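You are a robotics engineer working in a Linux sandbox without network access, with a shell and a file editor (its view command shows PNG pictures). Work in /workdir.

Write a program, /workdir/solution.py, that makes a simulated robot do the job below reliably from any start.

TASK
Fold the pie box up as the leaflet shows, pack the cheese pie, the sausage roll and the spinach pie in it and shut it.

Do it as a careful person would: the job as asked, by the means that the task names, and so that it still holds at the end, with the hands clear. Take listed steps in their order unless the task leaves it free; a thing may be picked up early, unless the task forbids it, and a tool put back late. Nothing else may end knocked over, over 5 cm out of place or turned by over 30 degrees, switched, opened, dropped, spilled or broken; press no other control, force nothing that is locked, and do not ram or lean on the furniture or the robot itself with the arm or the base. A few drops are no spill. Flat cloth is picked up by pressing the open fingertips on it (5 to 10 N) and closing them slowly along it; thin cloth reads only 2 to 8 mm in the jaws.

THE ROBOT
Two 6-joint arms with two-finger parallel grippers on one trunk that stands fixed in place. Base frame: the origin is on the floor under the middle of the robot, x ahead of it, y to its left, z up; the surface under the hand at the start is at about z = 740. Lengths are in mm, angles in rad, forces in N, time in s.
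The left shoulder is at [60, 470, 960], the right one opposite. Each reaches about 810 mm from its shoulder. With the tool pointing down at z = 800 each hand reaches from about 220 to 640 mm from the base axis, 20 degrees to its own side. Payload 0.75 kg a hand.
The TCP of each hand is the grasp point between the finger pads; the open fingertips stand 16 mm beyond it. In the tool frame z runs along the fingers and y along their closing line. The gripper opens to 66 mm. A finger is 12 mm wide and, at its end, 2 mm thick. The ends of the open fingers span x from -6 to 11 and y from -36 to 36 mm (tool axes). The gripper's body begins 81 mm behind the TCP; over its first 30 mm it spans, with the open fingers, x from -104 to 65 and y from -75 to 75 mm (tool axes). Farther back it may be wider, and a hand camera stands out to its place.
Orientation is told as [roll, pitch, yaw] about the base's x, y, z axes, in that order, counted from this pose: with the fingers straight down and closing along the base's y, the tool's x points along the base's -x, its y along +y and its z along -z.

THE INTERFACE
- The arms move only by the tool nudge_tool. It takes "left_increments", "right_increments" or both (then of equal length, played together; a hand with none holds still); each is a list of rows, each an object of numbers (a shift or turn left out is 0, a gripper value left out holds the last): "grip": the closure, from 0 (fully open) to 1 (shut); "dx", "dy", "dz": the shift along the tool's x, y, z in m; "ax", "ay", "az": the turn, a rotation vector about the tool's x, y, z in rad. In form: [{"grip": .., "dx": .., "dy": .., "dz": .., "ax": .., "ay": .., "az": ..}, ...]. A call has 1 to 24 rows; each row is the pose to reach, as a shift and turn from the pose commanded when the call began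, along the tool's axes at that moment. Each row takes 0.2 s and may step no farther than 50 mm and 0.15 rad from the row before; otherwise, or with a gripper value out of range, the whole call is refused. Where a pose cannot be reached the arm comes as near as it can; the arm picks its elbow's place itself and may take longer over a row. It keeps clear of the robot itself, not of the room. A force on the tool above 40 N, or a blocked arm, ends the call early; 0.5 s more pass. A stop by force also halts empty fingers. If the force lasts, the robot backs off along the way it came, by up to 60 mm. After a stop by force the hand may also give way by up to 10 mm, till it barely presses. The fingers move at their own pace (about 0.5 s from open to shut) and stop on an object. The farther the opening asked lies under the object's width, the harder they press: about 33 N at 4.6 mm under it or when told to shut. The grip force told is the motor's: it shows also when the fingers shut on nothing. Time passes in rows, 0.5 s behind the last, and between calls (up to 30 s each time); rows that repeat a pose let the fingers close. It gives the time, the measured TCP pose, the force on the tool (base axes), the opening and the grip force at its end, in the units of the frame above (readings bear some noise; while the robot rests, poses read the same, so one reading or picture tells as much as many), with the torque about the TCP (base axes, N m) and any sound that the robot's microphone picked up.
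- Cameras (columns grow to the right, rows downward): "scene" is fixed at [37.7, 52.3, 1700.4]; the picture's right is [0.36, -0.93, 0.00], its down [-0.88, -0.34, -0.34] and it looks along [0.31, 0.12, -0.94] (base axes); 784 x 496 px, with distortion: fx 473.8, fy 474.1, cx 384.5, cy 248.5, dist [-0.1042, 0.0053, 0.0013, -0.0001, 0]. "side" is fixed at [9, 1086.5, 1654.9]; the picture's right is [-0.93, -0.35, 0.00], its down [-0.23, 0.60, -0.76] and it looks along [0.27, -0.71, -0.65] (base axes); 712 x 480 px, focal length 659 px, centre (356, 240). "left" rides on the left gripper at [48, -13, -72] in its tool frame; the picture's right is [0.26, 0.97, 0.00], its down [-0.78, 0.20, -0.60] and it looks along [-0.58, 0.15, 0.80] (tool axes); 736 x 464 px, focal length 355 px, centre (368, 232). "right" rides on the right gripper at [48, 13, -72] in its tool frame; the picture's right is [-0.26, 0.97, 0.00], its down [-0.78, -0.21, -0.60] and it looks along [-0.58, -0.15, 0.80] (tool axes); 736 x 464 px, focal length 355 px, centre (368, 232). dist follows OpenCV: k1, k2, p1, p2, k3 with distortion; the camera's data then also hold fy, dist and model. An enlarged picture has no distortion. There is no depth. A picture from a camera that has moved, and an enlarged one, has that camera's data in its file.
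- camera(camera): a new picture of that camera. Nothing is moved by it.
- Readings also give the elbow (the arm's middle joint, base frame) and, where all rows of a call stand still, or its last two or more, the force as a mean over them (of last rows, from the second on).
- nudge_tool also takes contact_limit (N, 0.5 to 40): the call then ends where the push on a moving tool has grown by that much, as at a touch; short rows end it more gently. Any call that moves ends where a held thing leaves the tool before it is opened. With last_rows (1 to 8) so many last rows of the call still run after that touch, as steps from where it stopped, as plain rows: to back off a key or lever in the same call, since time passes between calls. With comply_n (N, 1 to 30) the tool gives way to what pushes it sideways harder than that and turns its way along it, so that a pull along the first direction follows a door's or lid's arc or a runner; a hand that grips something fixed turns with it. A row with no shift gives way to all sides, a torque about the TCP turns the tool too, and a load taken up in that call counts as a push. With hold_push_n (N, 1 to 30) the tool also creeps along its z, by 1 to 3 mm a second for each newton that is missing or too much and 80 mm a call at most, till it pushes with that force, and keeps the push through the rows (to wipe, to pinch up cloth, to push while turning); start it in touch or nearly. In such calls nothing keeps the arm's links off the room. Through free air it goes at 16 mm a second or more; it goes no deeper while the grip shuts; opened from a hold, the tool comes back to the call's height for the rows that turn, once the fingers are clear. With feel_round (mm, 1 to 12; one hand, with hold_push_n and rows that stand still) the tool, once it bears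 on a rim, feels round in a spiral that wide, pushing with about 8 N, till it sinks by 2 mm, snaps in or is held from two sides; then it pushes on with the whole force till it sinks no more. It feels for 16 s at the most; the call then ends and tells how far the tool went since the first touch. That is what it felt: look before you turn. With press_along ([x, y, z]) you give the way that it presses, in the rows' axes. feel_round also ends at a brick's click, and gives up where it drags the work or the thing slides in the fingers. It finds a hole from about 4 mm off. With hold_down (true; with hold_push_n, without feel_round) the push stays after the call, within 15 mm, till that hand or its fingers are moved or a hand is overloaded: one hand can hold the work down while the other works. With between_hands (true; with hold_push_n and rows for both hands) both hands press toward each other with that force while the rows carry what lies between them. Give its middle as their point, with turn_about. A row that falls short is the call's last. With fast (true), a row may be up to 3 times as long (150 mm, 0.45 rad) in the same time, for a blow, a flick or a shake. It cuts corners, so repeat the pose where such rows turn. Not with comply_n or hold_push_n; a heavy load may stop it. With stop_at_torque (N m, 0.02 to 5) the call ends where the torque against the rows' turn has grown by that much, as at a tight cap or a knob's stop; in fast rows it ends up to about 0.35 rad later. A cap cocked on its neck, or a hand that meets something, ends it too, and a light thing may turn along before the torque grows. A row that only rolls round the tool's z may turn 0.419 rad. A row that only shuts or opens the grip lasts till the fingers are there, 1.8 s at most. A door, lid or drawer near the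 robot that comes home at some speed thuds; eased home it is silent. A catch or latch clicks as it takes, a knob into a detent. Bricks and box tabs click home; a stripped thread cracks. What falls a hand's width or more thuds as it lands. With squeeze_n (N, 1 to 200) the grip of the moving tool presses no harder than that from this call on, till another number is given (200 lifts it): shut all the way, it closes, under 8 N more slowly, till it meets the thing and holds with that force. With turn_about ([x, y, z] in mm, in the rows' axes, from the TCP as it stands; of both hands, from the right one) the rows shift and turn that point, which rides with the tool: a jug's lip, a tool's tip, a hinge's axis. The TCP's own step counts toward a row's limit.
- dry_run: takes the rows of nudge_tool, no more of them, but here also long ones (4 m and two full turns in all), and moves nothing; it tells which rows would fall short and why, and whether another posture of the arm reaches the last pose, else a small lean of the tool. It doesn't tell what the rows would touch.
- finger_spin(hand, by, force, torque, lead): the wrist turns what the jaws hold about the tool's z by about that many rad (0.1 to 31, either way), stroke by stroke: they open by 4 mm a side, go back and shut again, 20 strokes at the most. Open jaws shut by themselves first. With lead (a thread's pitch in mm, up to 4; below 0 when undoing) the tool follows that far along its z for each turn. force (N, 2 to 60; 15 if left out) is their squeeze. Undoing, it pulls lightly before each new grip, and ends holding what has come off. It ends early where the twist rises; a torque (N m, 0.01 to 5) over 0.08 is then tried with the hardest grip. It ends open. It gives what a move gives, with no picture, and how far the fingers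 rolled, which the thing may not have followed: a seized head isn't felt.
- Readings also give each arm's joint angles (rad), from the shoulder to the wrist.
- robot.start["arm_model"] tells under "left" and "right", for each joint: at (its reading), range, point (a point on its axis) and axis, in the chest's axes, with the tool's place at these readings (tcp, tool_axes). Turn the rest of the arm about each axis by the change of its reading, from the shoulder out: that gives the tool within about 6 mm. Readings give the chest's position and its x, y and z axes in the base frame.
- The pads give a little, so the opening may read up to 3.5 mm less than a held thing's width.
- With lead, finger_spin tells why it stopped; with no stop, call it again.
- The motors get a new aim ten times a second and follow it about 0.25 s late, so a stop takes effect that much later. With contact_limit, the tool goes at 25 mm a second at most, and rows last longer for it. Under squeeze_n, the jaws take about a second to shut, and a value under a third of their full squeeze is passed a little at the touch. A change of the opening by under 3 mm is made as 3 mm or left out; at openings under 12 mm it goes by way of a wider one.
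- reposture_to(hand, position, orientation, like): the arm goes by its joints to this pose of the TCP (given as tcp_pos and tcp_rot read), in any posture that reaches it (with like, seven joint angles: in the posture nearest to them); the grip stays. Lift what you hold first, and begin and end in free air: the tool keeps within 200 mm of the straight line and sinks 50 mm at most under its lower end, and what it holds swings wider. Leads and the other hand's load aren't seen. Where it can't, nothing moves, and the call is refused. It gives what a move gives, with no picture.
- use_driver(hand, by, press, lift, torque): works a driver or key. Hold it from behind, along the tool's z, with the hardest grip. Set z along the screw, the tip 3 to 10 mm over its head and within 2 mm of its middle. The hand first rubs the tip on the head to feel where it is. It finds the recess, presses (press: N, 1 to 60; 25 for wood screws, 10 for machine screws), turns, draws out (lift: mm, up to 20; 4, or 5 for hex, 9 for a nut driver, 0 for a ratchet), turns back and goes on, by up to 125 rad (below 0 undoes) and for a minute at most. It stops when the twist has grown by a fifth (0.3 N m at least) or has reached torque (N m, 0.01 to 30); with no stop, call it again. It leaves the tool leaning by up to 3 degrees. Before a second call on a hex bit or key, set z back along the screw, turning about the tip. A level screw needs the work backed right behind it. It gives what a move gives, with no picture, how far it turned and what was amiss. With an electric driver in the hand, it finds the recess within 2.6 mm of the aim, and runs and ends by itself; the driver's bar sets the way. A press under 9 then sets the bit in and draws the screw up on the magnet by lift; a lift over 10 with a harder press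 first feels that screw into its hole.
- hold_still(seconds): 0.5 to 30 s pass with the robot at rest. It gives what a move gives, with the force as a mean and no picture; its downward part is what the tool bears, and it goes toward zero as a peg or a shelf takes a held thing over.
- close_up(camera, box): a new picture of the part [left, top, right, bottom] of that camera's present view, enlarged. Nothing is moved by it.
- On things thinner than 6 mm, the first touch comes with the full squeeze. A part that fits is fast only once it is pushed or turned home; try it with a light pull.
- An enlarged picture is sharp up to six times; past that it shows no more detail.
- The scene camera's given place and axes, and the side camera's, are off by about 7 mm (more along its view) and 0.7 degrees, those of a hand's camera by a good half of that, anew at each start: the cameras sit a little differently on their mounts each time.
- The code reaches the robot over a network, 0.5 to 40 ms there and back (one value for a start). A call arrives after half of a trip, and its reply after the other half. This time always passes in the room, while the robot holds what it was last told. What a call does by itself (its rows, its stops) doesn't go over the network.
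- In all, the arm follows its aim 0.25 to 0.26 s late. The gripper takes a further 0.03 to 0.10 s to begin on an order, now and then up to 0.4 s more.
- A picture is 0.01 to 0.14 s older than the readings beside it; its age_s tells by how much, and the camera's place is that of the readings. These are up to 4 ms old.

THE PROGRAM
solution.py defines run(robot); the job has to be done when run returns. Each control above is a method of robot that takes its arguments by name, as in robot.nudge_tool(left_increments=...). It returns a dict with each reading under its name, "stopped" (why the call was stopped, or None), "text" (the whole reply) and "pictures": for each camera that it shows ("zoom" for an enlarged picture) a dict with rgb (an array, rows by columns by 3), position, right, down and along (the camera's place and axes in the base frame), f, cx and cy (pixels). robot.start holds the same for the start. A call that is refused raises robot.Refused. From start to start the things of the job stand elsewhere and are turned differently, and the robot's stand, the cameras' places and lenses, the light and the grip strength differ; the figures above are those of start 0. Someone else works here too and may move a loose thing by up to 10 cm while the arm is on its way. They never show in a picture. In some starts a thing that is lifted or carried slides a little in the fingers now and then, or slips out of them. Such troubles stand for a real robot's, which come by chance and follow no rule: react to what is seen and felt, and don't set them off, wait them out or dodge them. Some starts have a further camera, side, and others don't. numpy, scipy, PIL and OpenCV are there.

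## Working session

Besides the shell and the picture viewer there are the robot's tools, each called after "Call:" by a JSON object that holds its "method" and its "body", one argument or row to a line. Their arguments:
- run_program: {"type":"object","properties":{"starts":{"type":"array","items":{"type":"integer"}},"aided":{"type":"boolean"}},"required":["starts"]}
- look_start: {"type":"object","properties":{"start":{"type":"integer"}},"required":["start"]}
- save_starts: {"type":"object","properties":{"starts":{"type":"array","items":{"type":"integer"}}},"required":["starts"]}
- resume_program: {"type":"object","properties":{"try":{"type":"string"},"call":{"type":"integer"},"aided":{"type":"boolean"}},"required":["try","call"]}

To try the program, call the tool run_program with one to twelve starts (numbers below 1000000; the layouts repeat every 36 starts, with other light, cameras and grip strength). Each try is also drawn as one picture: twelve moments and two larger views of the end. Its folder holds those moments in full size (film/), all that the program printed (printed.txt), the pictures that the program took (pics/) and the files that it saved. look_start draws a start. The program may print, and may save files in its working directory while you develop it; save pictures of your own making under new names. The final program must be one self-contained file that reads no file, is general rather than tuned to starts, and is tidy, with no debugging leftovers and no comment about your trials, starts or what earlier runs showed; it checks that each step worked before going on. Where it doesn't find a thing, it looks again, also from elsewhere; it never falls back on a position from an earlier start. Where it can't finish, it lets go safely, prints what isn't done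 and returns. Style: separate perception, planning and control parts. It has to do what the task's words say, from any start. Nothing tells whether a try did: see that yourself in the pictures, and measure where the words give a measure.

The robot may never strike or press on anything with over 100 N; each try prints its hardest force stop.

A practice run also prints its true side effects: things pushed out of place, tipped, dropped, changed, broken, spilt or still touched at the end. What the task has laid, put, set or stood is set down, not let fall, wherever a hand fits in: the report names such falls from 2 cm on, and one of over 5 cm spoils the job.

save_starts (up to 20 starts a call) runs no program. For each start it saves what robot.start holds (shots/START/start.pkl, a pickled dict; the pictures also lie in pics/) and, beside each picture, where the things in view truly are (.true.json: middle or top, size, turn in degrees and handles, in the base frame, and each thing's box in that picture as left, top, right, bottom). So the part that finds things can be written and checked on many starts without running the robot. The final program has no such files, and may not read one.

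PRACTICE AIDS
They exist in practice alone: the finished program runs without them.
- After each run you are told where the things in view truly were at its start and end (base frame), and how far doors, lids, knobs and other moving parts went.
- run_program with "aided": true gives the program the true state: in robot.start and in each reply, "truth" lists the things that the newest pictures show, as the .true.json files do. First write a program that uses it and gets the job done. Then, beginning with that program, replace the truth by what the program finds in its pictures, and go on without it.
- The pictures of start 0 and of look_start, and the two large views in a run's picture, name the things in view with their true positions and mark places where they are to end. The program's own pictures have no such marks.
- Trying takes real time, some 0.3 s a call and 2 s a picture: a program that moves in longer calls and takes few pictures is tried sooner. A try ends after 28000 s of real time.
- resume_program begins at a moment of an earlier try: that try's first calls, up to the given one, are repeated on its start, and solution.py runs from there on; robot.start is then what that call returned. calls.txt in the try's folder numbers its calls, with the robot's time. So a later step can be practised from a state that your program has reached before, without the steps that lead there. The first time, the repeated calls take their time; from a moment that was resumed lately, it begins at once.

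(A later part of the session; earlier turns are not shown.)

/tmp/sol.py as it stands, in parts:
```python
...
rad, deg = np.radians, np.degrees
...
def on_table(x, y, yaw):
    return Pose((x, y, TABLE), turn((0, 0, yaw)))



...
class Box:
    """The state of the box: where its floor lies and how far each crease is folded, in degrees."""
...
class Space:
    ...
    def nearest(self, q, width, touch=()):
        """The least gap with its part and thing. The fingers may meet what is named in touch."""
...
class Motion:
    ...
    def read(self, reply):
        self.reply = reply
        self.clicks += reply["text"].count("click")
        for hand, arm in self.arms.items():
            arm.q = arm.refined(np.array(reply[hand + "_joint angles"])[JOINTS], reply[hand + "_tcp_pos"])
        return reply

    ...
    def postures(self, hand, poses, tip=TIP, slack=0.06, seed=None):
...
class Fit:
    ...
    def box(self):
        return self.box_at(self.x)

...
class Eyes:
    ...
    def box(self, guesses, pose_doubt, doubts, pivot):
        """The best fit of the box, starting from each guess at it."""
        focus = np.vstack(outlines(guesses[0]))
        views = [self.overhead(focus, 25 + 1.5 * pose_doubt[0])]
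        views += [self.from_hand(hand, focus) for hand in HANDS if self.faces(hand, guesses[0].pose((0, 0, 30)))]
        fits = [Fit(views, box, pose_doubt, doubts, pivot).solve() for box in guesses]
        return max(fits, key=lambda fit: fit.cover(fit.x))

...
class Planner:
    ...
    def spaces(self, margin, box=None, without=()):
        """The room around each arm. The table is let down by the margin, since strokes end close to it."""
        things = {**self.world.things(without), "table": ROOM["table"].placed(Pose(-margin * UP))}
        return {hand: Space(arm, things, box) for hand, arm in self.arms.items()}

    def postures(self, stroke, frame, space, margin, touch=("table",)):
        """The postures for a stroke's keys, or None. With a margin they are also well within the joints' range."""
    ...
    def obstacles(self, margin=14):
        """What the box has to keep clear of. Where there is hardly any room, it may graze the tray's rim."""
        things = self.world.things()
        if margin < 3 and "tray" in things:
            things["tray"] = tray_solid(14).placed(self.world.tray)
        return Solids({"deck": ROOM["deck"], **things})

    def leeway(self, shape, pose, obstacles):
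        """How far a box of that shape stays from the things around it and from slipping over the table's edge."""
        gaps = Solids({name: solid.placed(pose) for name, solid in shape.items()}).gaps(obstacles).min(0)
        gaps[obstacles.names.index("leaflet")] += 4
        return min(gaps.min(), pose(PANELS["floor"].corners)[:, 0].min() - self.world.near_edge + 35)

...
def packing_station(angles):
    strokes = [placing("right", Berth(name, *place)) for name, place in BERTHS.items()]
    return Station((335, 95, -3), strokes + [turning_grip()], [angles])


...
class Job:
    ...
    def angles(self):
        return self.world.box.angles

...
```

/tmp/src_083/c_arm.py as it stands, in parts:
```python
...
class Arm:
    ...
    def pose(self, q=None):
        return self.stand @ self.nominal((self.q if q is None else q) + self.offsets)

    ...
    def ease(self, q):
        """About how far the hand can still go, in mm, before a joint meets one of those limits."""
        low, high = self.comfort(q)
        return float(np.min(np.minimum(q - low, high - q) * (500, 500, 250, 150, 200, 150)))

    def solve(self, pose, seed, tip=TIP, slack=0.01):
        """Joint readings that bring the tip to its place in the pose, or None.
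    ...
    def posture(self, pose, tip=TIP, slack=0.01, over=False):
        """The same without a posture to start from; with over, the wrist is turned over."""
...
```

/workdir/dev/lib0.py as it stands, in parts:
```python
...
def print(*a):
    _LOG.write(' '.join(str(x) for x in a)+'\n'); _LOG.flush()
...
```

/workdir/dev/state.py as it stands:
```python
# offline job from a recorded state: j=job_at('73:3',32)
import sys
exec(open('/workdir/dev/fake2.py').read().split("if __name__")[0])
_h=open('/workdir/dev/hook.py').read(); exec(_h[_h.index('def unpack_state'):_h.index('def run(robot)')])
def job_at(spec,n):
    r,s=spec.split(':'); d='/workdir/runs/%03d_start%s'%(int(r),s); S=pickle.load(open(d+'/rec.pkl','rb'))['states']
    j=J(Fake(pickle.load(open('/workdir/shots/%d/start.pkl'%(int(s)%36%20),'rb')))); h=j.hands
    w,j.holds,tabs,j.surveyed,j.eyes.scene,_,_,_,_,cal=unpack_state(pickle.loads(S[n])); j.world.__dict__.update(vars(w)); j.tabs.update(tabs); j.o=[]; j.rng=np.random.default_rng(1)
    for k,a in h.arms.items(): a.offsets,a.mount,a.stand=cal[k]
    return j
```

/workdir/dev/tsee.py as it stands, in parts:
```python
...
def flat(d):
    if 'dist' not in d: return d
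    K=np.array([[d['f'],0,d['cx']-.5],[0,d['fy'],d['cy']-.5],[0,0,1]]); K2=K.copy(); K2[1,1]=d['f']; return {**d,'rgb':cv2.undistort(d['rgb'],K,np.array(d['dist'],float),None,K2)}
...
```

```bash
cd /workdir; cat > /tmp/t.py <<'E'
exec(open('/workdir/dev/state.py').read())
for n in (329,369,393):
    j=job_at('87:121',n); w=j.world; P=j.planner
    print(n,'tray',w.tray.p,deg(Box(w.tray).yaw),'box',j.box.pose.p,{k:round(v) for k,v in j.angles.items() if abs(v-90)>2 and abs(v)>1},'edge',w.near_edge)
    s=packing_station(j.angles); flat=on_table(335,71,rad(-3))
    for m in (14,7,2):
        sp=P.spaces(m); print('  ',m,P.leeway(s.shapes[0],flat,P.obstacles(m)),[P.postures(k,flat,sp[k.hand],m) is not None for k in s.strokes])
    for k in s.strokes:
        a=j.hands.arms[k.hand]; q=None; o=[]
        for t,wd in k.keys:
            q=a.posture(flat@t,slack=.02) if q is None else a.solve(flat@t,q,slack=.02)
            if q is None: o.append('none'); break
            g=P.spaces(7)[k.hand].nearest(q,wd,('table',)); o.append('e%.0f g%.0f %s/%s'%(a.ease(q),*g))
        print('    ',k.hand,o)
E
python3 /tmp/t.py 2>&1 | cut -c1-220; sed -n 60,128p src/c_arm.py
```

```text
329 tray [ 353. -153.  740.] 160.0 box [406.1 140.3 740. ] {'tuck': -1} edge 208.0397528246357
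   14 8.653328 [True, True, True, False]
   7 8.653328 [True, True, True, True]
   2 18.500854 [True, True, True, True]
     right ['e29 g68 minus knuckle/deck', 'e49 g38 plus finger/tray', 'e50 g32 plus finger/tray', 'e50 g31 plus finger/tray']
     right ['e119 g75 minus finger/cheese pie', 'e91 g51 minus finger/tray', 'e63 g34 rail/cheese pie', 'e63 g34 rail/cheese pie']
     right ['e38 g78 minus finger/cheese pie', 'e37 g39 minus finger/tray', 'e37 g26 minus finger/tray', 'e37 g26 minus finger/tray']
     left ['e139 g37 minus finger/deck', 'e183 g13 minus finger/deck']
369 tray [ 353. -150.  740.] 162.0 box [331.5  73.1 740. ] {} edge 208.0397528246357
   14 6.5527954 [True, True, True, False]
   7 6.5527954 [True, True, True, True]
   2 18.512207 [True, True, True, True]
     right ['e29 g68 minus knuckle/deck', 'e49 g39 plus finger/tray', 'e50 g32 plus finger/tray', 'e50 g31 plus finger/tray']
     right ["e119 g81 forearm/right arm's stand", 'e91 g51 minus finger/tray', 'e63 g37 rail/tray', 'e63 g37 rail/tray']
     right ['e38 g87 minus finger/tray', 'e37 g39 minus finger/tray', 'e37 g27 minus finger/tray', 'e37 g26 minus finger/tray']
     left ['e139 g37 minus finger/deck', 'e183 g13 minus finger/deck']
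393 tray [ 356. -147.  740.] 162.0 box [331.7  73.7 740. ] {} edge 208.0397528246357
   14 3.695797 [True, True, True, False]
   7 3.695797 [True, True, True, True]
   2 18.513367 [True, True, True, True]
     right ['e29 g68 minus knuckle/deck', 'e49 g35 plus finger/tray', 'e50 g30 plus finger/tray', 'e50 g30 plus finger/tray']
     right ["e119 g81 forearm/right arm's stand", 'e91 g48 minus finger/tray', 'e63 g36 minus finger/tray', 'e63 g34 minus finger/tray']
     right ['e38 g84 plus finger/tray', 'e37 g35 minus finger/tray', 'e37 g24 minus finger/tray', 'e37 g24 minus finger/tray']
     left ['e139 g37 minus finger/deck', 'e183 g13 minus finger/deck']
    def pose(self, q=None):
        return self.stand @ self.nominal((self.q if q is None else q) + self.offsets)

    def refined(self, q, place):
        """The coarse joint readings made to agree with the finer reading of the tool's place."""
        pose, axes, points = self.chain(q)
        J = np.cross(axes, pose.p - points).T
        return q + J.T @ np.linalg.solve(J @ J.T + 3000 * np.eye(3), place - pose.p)

    def loaded(self, q, force, tip=TIP):
        """The posture to aim at so that the tip, held back at q, pushes with that force."""
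        pose, axes, points = self.chain(q)
        return q + COMPLIANCE * (np.cross(axes, pose(tip) - points) @ force)

    def lag(self, q, way):
        """How far the joints come to rest from their command, by weight and by friction against the way they went."""
        pose, axes, points = self.chain(q)
        lever = np.zeros(6)
        for place, weight, joints in ((points[2], 0.3, 2), (points[4], 0.3, 3), (pose((-15, 0, -110)), 1.0, 6)):
            lever[:joints] -= weight * np.cross(axes, place - points)[:joints, 2] / 1000
        return (SAG[0] + SAG[1] * lever - way * (FRICTION[0] + FRICTION[1] * np.abs(lever))) / 1000

    def comfort(self, q):
        """The joints' limits, less stretched postures and those near which the wrist would turn over."""
        low, high = self.limits.T + vec(0.06, -0.06)[:, None]
        low[2] = 0.55
        if q[4] > 0:
            low[3], high[3], low[4] = -2.3, 2.3, 0.25
        else:
            high[4] = -0.25
        return low, high

    def ease(self, q):
        """About how far the hand can still go, in mm, before a joint meets one of those limits."""
        low, high = self.comfort(q)
        return float(np.min(np.minimum(q - low, high - q) * (500, 500, 250, 150, 200, 150)))

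    def solve(self, pose, seed, tip=TIP, slack=0.01):
        """Joint readings that bring the tip to its place in the pose, or None.

        Joint limits and stretched or singular postures are kept off; for that the tool may turn by slack.
        """
        goal = self.stand.inverse() @ pose
        low, high = self.comfort(seed) + self.offsets
        place, q = goal(tip), np.clip(seed + self.offsets, low, high)
        for _ in range(40):
            now, axes, points = self.chain(q)
            error = np.r_[place - now(tip), 20 * turn_vector(goal.R @ now.R.T)]
            J = np.vstack([np.cross(axes, now(tip) - points).T, 20 * axes.T])
            step = bounded_step(J, error, 1.0 * (q <= low) - (q >= high))
            if np.abs(step).max() < 2e-4:
                break
            q = np.clip(q + step * min(1.0, 0.4 / np.abs(step).max()), low, high)
        return q - self.offsets if norm(error[:3]) < 1.5 and norm(error[3:]) < 20 * slack else None

    def posture(self, pose, tip=TIP, slack=0.01, over=False):
        """The same without a posture to start from; with over, the wrist is turned over."""
        wrist = pose.p - WRIST * pose.R[:, 2] - self.shoulder
        if norm(wrist) > 600 + 200 * slack:
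            return None
        q = vec(np.arctan2(wrist[1], wrist[0]) * self.axes[0, 2], 0.3, 1.5, 0, 1.2, 0)
        if over:
            q[3:5] = -2.2 * self.side, -1.2
        now = self.nominal(q)
        tilted = turn(np.cross(now.R[:, 2], pose.R[:, 2])) @ now.R
        roll = turn_vector(tilted.T @ pose.R)[2] * np.sign(self.axes[5] @ self.tool.R[:, 2])
        rolls = [roll] + [roll - np.sign(roll) * 2 * np.pi] * int(abs(roll) > 2)
        found = [self.solve(pose, np.r_[q[:5], guess], tip, slack) for guess in rolls]
        return min((q for q in found if q is not None), key=lambda q: self.pose(q).gap(pose)[1], default=None)
```

```bash
cd /workdir; ls; grep -n "min(margin, 7)" src/*.py
```

```text
__pycache__
dev
fk
fkb
lg
mk
ov
parts.py
pics
rec.pkl
runs
shots
show.py
solution.py
src
st
start0
t.py
src/i_plan.py:126:        if flat and self.suits(station, flat, min(margin, 7)):
```

```bash
cd /workdir; cat src/i_plan.py
```

```text
def tray_solid(inset=0):
    x, y = TRAY_SIZE / 2 - inset
    return block(-x, x, -y, y, 0, 9)


TRAY = tray_solid()
LEAFLET = frustum((0, 200, -600, 600, 0), (300 * np.tan(LEAFLET_LEAN), 200, -600, 600, 300), 40)
BEYOND = block(200, 800, -500, -165, 0, 185, 60)
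EASY_REACH = 625


class World:
    """What is known of the things on the table. Packed pastries have their poses in the frame of the box."""

    def __init__(self):
        self.box = self.leaflet = self.tray = self.near_edge = self.table_end = None
        self.pastries, self.packed = {}, {}

    def room(self, berth):
        """How far a pastry and the fingers stay from those that are packed, and from where the lid's flaps come down."""
        rim = berth.pose(berth.kind.points)
        fingers = berth.pose(np.outer((-1, 0, 1), (0, berth.kind.width / 2 + 5, 0)))
        gaps = [79 - np.abs(rim[:, 0]).max(), 56 + rim[:, 1].min(), 3 * (57 - rim[:, 1].max())]
        return min(gaps + [PASTRIES[name].distance(pose, [*rim[24:48], *fingers]) for name, pose in self.packed.items()])

    def gaps(self, name, frame):
        """How wide the gap to the next pastry is on either side of this one, along the frame's x."""
        sides = [frame([(s * PASTRIES[name].width / 2, y, 0) for y in (-7, 0, 7)]) for s in (-1, 1)]
        return np.array([min([50] + [PASTRIES[other].distance(pose, side) for other, pose in self.pastries.items()
                                     if other != name]) for side in sides])

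    def on_tray(self, point):
        return self.tray is not None and all(np.abs(self.tray.inverse()(point)[:2]) < TRAY_SIZE / 2)

    def overlap(self):
        """Those points of the flat blank's outline on which the tray lies."""
        return [] if self.box.angles["back"] > 10 else list(filter(self.on_tray, self.box.pose(RIM)))

    def things(self, without=()):
        poses = {"leaflet": self.leaflet, "tray": self.tray, "table's end": self.table_end, **self.pastries}
        solids = {"leaflet": LEAFLET, "tray": TRAY, "table's end": BEYOND}
        solids.update((name, kind.solid) for name, kind in PASTRIES.items())
        return {name: solids[name].placed(pose) for name, pose in poses.items() if pose is not None and name not in without}


class Station:
    """What a step asks of the box's place: the strokes to be made there, the shapes that the box takes on the way,
    how it is lifted, and the place (x, y, yaw in degrees) at which the arms are most at ease."""

    def __init__(self, preferred, strokes, shapes, lift=Pose()):
        self.preferred, self.strokes, self.lift = vec(*preferred), list(strokes), lift
        self.shapes = [bulk(angles) for angles in shapes]


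def bulk(angles):
    return {name: PANELS[name].solid.placed(frame) for name, frame in own_frames(angles).items()}


def between(start, goal, stride):
    """Poses of the box from start to goal, no point of it moving much farther than the stride."""
    shift, angle = start.gap(goal)
    count = 1 + int(max(shift, 250 * angle) / stride)
    return [start.toward(goal, (i + 1) / count) for i in range(count)]


def along_way(poses, stride):
    return [pose for a, b in zip(poses, poses[1:]) for pose in between(a, b, stride)]


class Planner:
    """Chooses where the box is worked on, how it gets there, and how pastries are taken."""

    OFFSETS = sorted(product(range(-72, 97, 12), range(-96, 157, 12), range(-24, 25, 4)),
                     key=lambda o: o[0] ** 2 + 0.5 * o[1] ** 2 + 12 * o[2] ** 2)

    def __init__(self, arms, world):
        self.arms, self.world, self.chosen, self.lenient = arms, world, {}, False

    def spaces(self, margin, box=None, without=()):
        """The room around each arm. The table is let down by the margin, since strokes end close to it."""
        things = {**self.world.things(without), "table": ROOM["table"].placed(Pose(-margin * UP))}
        return {hand: Space(arm, things, box) for hand, arm in self.arms.items()}

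    def postures(self, stroke, frame, space, margin, touch=("table",)):
        """The postures for a stroke's keys, or None. With a margin they are also well within the joints' range."""
        arm, result = space.arm, []
        slack = 0.02 if margin > 5 else 0.06
        for tool, _ in stroke.keys:
            pose = frame @ tool
            q = arm.solve(pose, result[-1], slack=slack) if result else arm.posture(pose, slack=slack, over=stroke.over)
            if q is None or arm.ease(q) < margin - 5:
                return None
            result.append(q)
        clear = all(space.gap(q, width, touch) >= margin for q, (_, width) in zip(result, stroke.keys))
        return result if clear else None

    def obstacles(self, margin=14):
        """What the box has to keep clear of. Where there is hardly any room, it may graze the tray's rim."""
        things = self.world.things()
        if margin < 3 and "tray" in things:
            things["tray"] = tray_solid(14).placed(self.world.tray)
        return Solids({"deck": ROOM["deck"], **things})

    def leeway(self, shape, pose, obstacles):
        """How far a box of that shape stays from the things around it and from slipping over the table's edge."""
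        gaps = Solids({name: solid.placed(pose) for name, solid in shape.items()}).gaps(obstacles).min(0)
        gaps[obstacles.names.index("leaflet")] += 4
        return min(gaps.min(), pose(PANELS["floor"].corners)[:, 0].min() - self.world.near_edge + 35)

    def suits(self, station, flat, margin, spaces=None, obstacles=None):
        pose, spaces, obstacles = flat @ station.lift, spaces or self.spaces(margin), obstacles or self.obstacles(margin)
        if any(self.leeway(shape, pose, obstacles) < margin for shape in station.shapes):
            return False
        for stroke in station.strokes:
            if self.postures(stroke, pose, spaces[stroke.hand], margin) is None:
                station.strokes.sort(key=lambda other: other is not stroke)
                return False
        return True

    def place(self, station):
        """The place nearest to the preferred one that suits the step."""
        key = tuple(station.preferred)
        flat, margin = self.chosen.get(key, (None, 0))
        if flat and self.suits(station, flat, min(margin, 7)):
            return flat
        for margin in (14, 7, 2) if self.lenient else (14, 7):
            spaces, obstacles = self.spaces(margin), self.obstacles(margin)
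            for x, y, yaw in station.preferred + self.OFFSETS:
                flat = on_table(x, y, rad(yaw))
                if self.suits(station, flat, margin, spaces, obstacles):
                    self.chosen[key] = flat, margin
                    return flat
        raise Crowded("there is no room for the box")

    def way(self, start, goal, lift=Pose()):
        """Poses by which the box can slide from start to goal without meeting anything."""
        shape, obstacles = bulk(self.world.box.angles), self.obstacles()
        needed = min([8] + [self.leeway(shape, end @ lift, obstacles) - 1.5 for end in (start, goal)])
        middle = start.toward(goal, 0.5)
        shifts = sorted(product(range(-60, 61, 20), range(-40, 121, 20)), key=norm)
        turns = [middle.R, start.R, goal.R]
        for vias in [[]] + [[Pose(middle.p + (*shift, 0), R)] for shift in shifts for R in turns]:
            poses = [start] + vias + [goal]
            if all(self.leeway(shape, pose @ lift, obstacles) >= needed for pose in along_way(poses, 12)):
                return poses
        raise Crowded("there is no way for the box")

    def pad(self, hand, way):
        """A fingertip's poses on a flat panel, for sliding the blank along as much of a way as can be.

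        Both hands are rolled alike, since they are told one direction to press in.
        """
        box, s = self.world.box, SIDES[hand]
        space = self.spaces(8, box)[hand]
        spots = [(195, 0, "inner"), (115, -88, "front ear"), (115, 88, "back ear"), (208, 38, "inner"),
                 (208, -38, "inner"), (120, 0, "outer"), (30, 0, None)]
        attitudes = ((-105, 30), (-115, 39), (-70, 30), (-40, 20)) if s > 0 else ((40, 30), (90, 25), (0, 25), (0, 5))
        frames, best = box.frames(), []
        for (u, v, part), (lean, tilt) in product(spots, attitudes):
            spot = vec(s * u, v, 1)
            if frames[hand + " " + part if part else "floor"](spot)[2] > TABLE + 4:
                continue
            poses = [tool_pose(pose(spot) + 2 * UP, lean, tilt, 180) for pose in way]
            postures = [space.arm.posture(poses[0] + 27 * UP)]
            if postures[0] is None or space.gap(postures[0], 0, ("table",)) < 12:
                continue
            free = self.spaces(8)[hand]
            for pose in poses:
                q = space.arm.solve(pose, postures[-1])
                if q is None or space.arm.ease(q) < 8 or free.gap(q, 0, ("table",)) < 8:
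                    break
                postures.append(q)
            best = max(best, poses[:len(postures) - 1], key=len)
            if len(best) == len(way):
                break
        return best

    def straight_way(self, goal):
        """The way for one fingertip, which cannot turn the blank: into the clear, and as near to a goal as can be."""
        pose, shape, obstacles = self.world.box.pose, bulk(self.world.box.angles), self.obstacles()
        ends = [pose + (x, y, 0) for x, y in product(range(-60, 61, 10), range(0 if self.world.overlap() else -60, 91, 10))]
        ends.sort(key=lambda end: 0.1 * norm(end.p - goal.p) - min(self.leeway(shape, end, obstacles), 18))
        needed = min(8, self.leeway(shape, pose, obstacles) - 1.5)
        return [pose] + next(way for way in (between(pose, end, 8) for end in ends)
                             if all(self.leeway(shape, step, obstacles) >= needed for step in way))

    def tray_grip(self, hand, near, shift=NO_SHIFT):
        """The stroke that sets the jaws astride the tray's rim, as near as can be to a point.

        It can be made just as well once the tray has been moved by the shift.
        """
        tray, box, (x, y) = self.world.tray, self.world.box, TRAY_SIZE / 2 - 4
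        ends = [(Pose(), self.spaces(0, box)[hand]), (Pose(shift), self.spaces(0, box, PASTRIES)[hand])]
        spots = [(tray((s * x, along, 0)), 90) for s in (-1, 1) for along in range(-110, 111, 22)]
        spots += [(tray((along, s * y, 0)), 0) for s in (-1, 1) for along in (-48, 0, 48)]
        spots.sort(key=lambda pair: norm(pair[0] - near))
        for (spot, along), tilt, spin in product(spots[:12], (0, 20, -20, 35, -35), (90, -90)):
            lean = deg(Box(tray).yaw) + along
            stroke = Stroke(hand, lambda z: (tool_pose(spot + z * UP, lean, tilt, spin), 38), [45, 4], stride=12)
            postures = (self.postures(stroke, frame, space, 3, ("table", "tray")) for frame, space in ends)
            if all(some and abs(some[-1][5]) < 2.2 for some in postures):
                return stroke
        raise Trouble("there is no hold on the tray")

    def berth(self, hand, name):
        """The place nearest to the pastry's own at which it has room; where there is none, on top of the others."""
        own, space = vec(*BERTHS[name]), self.spaces(0)[hand]
        shifts = product(range(-84, 85, 4), range(-52, 53, 4))
        options = [(Berth(name, *(own + shift)), norm(shift)) for shift in shifts if all(np.abs(own + shift) < (54, 40))]
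        scores = [min(self.world.room(berth), 8) - 0.04 * distance for berth, distance in options]
        for i in np.argsort(scores)[:-9:-1]:
            if scores[i] > -9 and self.postures(placing(hand, options[i][0]), self.world.box.pose, space, -3):
                return options[i][0]
        return Berth(name, 0, 0, 22)

    def grasp(self, hand, name, berth):
        """The stroke that takes a pastry and the frame that it is made in, or None if it is out of reach.

        The tool leans as it will at the berth, so that the pastry comes down level, or more where it has to reach far.
        """
        pose, options = self.world.pastries[name], []
        space, height = self.spaces(10, self.world.box, PASTRIES)[hand], 11 if self.world.on_tray(pose.p) else 8
        for more, sideways in sorted(product(range(0, 29, 7), (0, -12, 12)), key=lambda pair: pair[0] + 2 * abs(pair[1])):
            awkward = 0.15 * (more + 2 * abs(sideways))
            if options and min(option[0] for option in options) < awkward - 4:
                break
            for yaw in rad(range(0, 360, 15) if berth.kind.round else (90, 270)):
                frame = pose @ Pose(R=turn((0, 0, yaw)))
                gaps = self.world.gaps(name, frame)
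                stroke = picking(hand, berth.kind.width, gaps, height, berth.lean - 3 + more, sideways)
                postures = self.postures(stroke, frame, space, -3, ("table", "tray"))
                if postures:
                    ease = min(min(space.arm.ease(q) for q in postures), 30)
                    gap = min(space.gap(postures[-1], OPEN, ("table", "tray")), gaps.min() - 14, 12)
                    options.append((abs(postures[-1][5]) + awkward - 0.1 * ease - 0.3 * gap, stroke, frame))
        return min(options, key=lambda option: option[0])[1:] if options else None

    def tray_shift(self, wanted):
        """A shift of the tray that goes as far in the wanted direction and meets nothing."""
        world = self.world
        around = Space(self.arms["right"], world.things(("tray", *PASTRIES)), world.box).solids
        for angle in rad((0, 20, -20, 35, -35)):
            shift = turn((0, 0, angle)) @ wanted / np.cos(angle)
            gaps = Solids({"tray": TRAY.placed(world.tray + shift + 20 * UP)}).gaps(around)
            if gaps.min() > 8 and (world.tray + shift).p[0] > world.near_edge + 90:
                return shift
        raise Trouble("the tray cannot be moved")

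    def nearer(self, hand, name):
        """The shift of the tray that brings a pastry on it within easy reach."""
        place = self.world.pastries[name].p
        if not self.world.on_tray(place):
            raise Trouble("it is out of reach")
        inward = (self.arms[hand].shoulder - place) * (1, 1, 0)
        return self.tray_shift(unit(inward) * max(norm(inward) - EASY_REACH, 25))

    def viewpoint(self, hand, point, azimuth, elevation):
        """A posture from which a hand's camera sees a point, past the fingers and from about that direction; or None."""
        arm, space = self.arms[hand], self.spaces(0, self.world.box)[hand]
        changes = sorted(product((0, -15, 15, -30, 30), (0, 10, 20), (0, -30, 30)), key=lambda c: norm(vec(*c) * (1, 1, 0.5)))
        for (aside, higher, farther), spin in product(changes, (-90, 90)):
            R = tool_pose(point, azimuth + aside, 90 - elevation - higher - 15 * np.sign(spin), spin).R
            q = arm.posture(Pose(point - R @ ((220 + farther) * PAST_FINGERS + LENS), R))
            if q is not None and arm.ease(q) > 15 and space.gap(q, OPEN) > 30:
                return q
        return None

    def viewpoints(self, hand):
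        """Postures from which a hand's camera sees the blank, with the wrist turned in many ways."""
        arm, middle = self.arms[hand], self.world.box.pose((0, 50, 0))
        inward, space = unit((arm.shoulder - middle) * (1, 1, 0)), self.spaces(0)[hand]
        for spin, aside, tilt in ((-190, 35, 25), (-140, -40, 35), (-90, 0, 5), (-60, 45, 35), (0, -30, 20), (50, 10, 35)):
            R = tool_pose(middle, deg(np.arctan2(inward[1], inward[0])) + aside, tilt, spin).R
            sight = R @ vec(-0.35, 0, 0.93)
            for back in sorted(range(-160, 320, 20), key=abs):
                q = arm.posture(Pose(middle + 230 * sight / sight[2] + back * inward - R @ LENS, R))
                if q is not None and arm.ease(q) > 20 and space.gap(q, OPEN) > 45:
                    yield q
                    break


def wall_station(wall, angles):
    """The back wall is raised near the robot and creased farther out, where the front wall is done next."""
    strokes = [wall_raising(wall, angles)] + ([] if ear_is_up(wall, angles) else [pinning(wall), prying(wall)])
    if wall == "back":
        return Station((345, 185, -96), strokes, [angles])
    return Station((415, 195, -104), strokes + [wall_creasing(name) for name in WALLS], [angles, {**angles, "back": 152}])


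def holding(side):
    """How the box is held while a side is folded."""
    return front_grip() if side == "right" else side_grip("right")


def ear_station(side, angles):
    strokes = [back_ear_folding(side, angles), front_ear_folding(side), holding(side)]
    if side == "right":
        return Station((385, 150, -102), strokes, [angles], tipped(side, 18))
    return Station((392, 148, -85), strokes, [angles])


def raising_station(side, angles):
    preferred, tip = ((370, 140, -92), 15) if side == "right" else ((392, 148, -85), 13)
    return Station(preferred, [side_raising(side), holding(side)], [angles], tipped(side, tip))


def rolling_station(side, angles):
    strokes = [side_rolling(side, angles), holding(side)]
    if side == "right":
        return Station((368, 155, -83), strokes + [back_squaring(angles), side_grip("right")], [angles])
    return Station((405, 150, -72), strokes, [angles])


def turning_grip():
    """The left hand's hold on its own side wall, high enough to miss what lies in the box."""
    return side_grip("left", 16, 45)


def packing_station(angles):
    strokes = [placing("right", Berth(name, *place)) for name, place in BERTHS.items()]
    return Station((335, 95, -3), strokes + [turning_grip()], [angles])


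def lid_station(angles):
    folded = {**angles, "lid": 0, "tuck": 62}
    strokes = [wing_folding(side, folded) for side in SIDES] + [lid_grip(folded), tuck_folding(folded), tuck_grip("left", folded)]
    return Station((385, 150, -86), strokes + [shutting(folded), turning_grip()], [angles])
```

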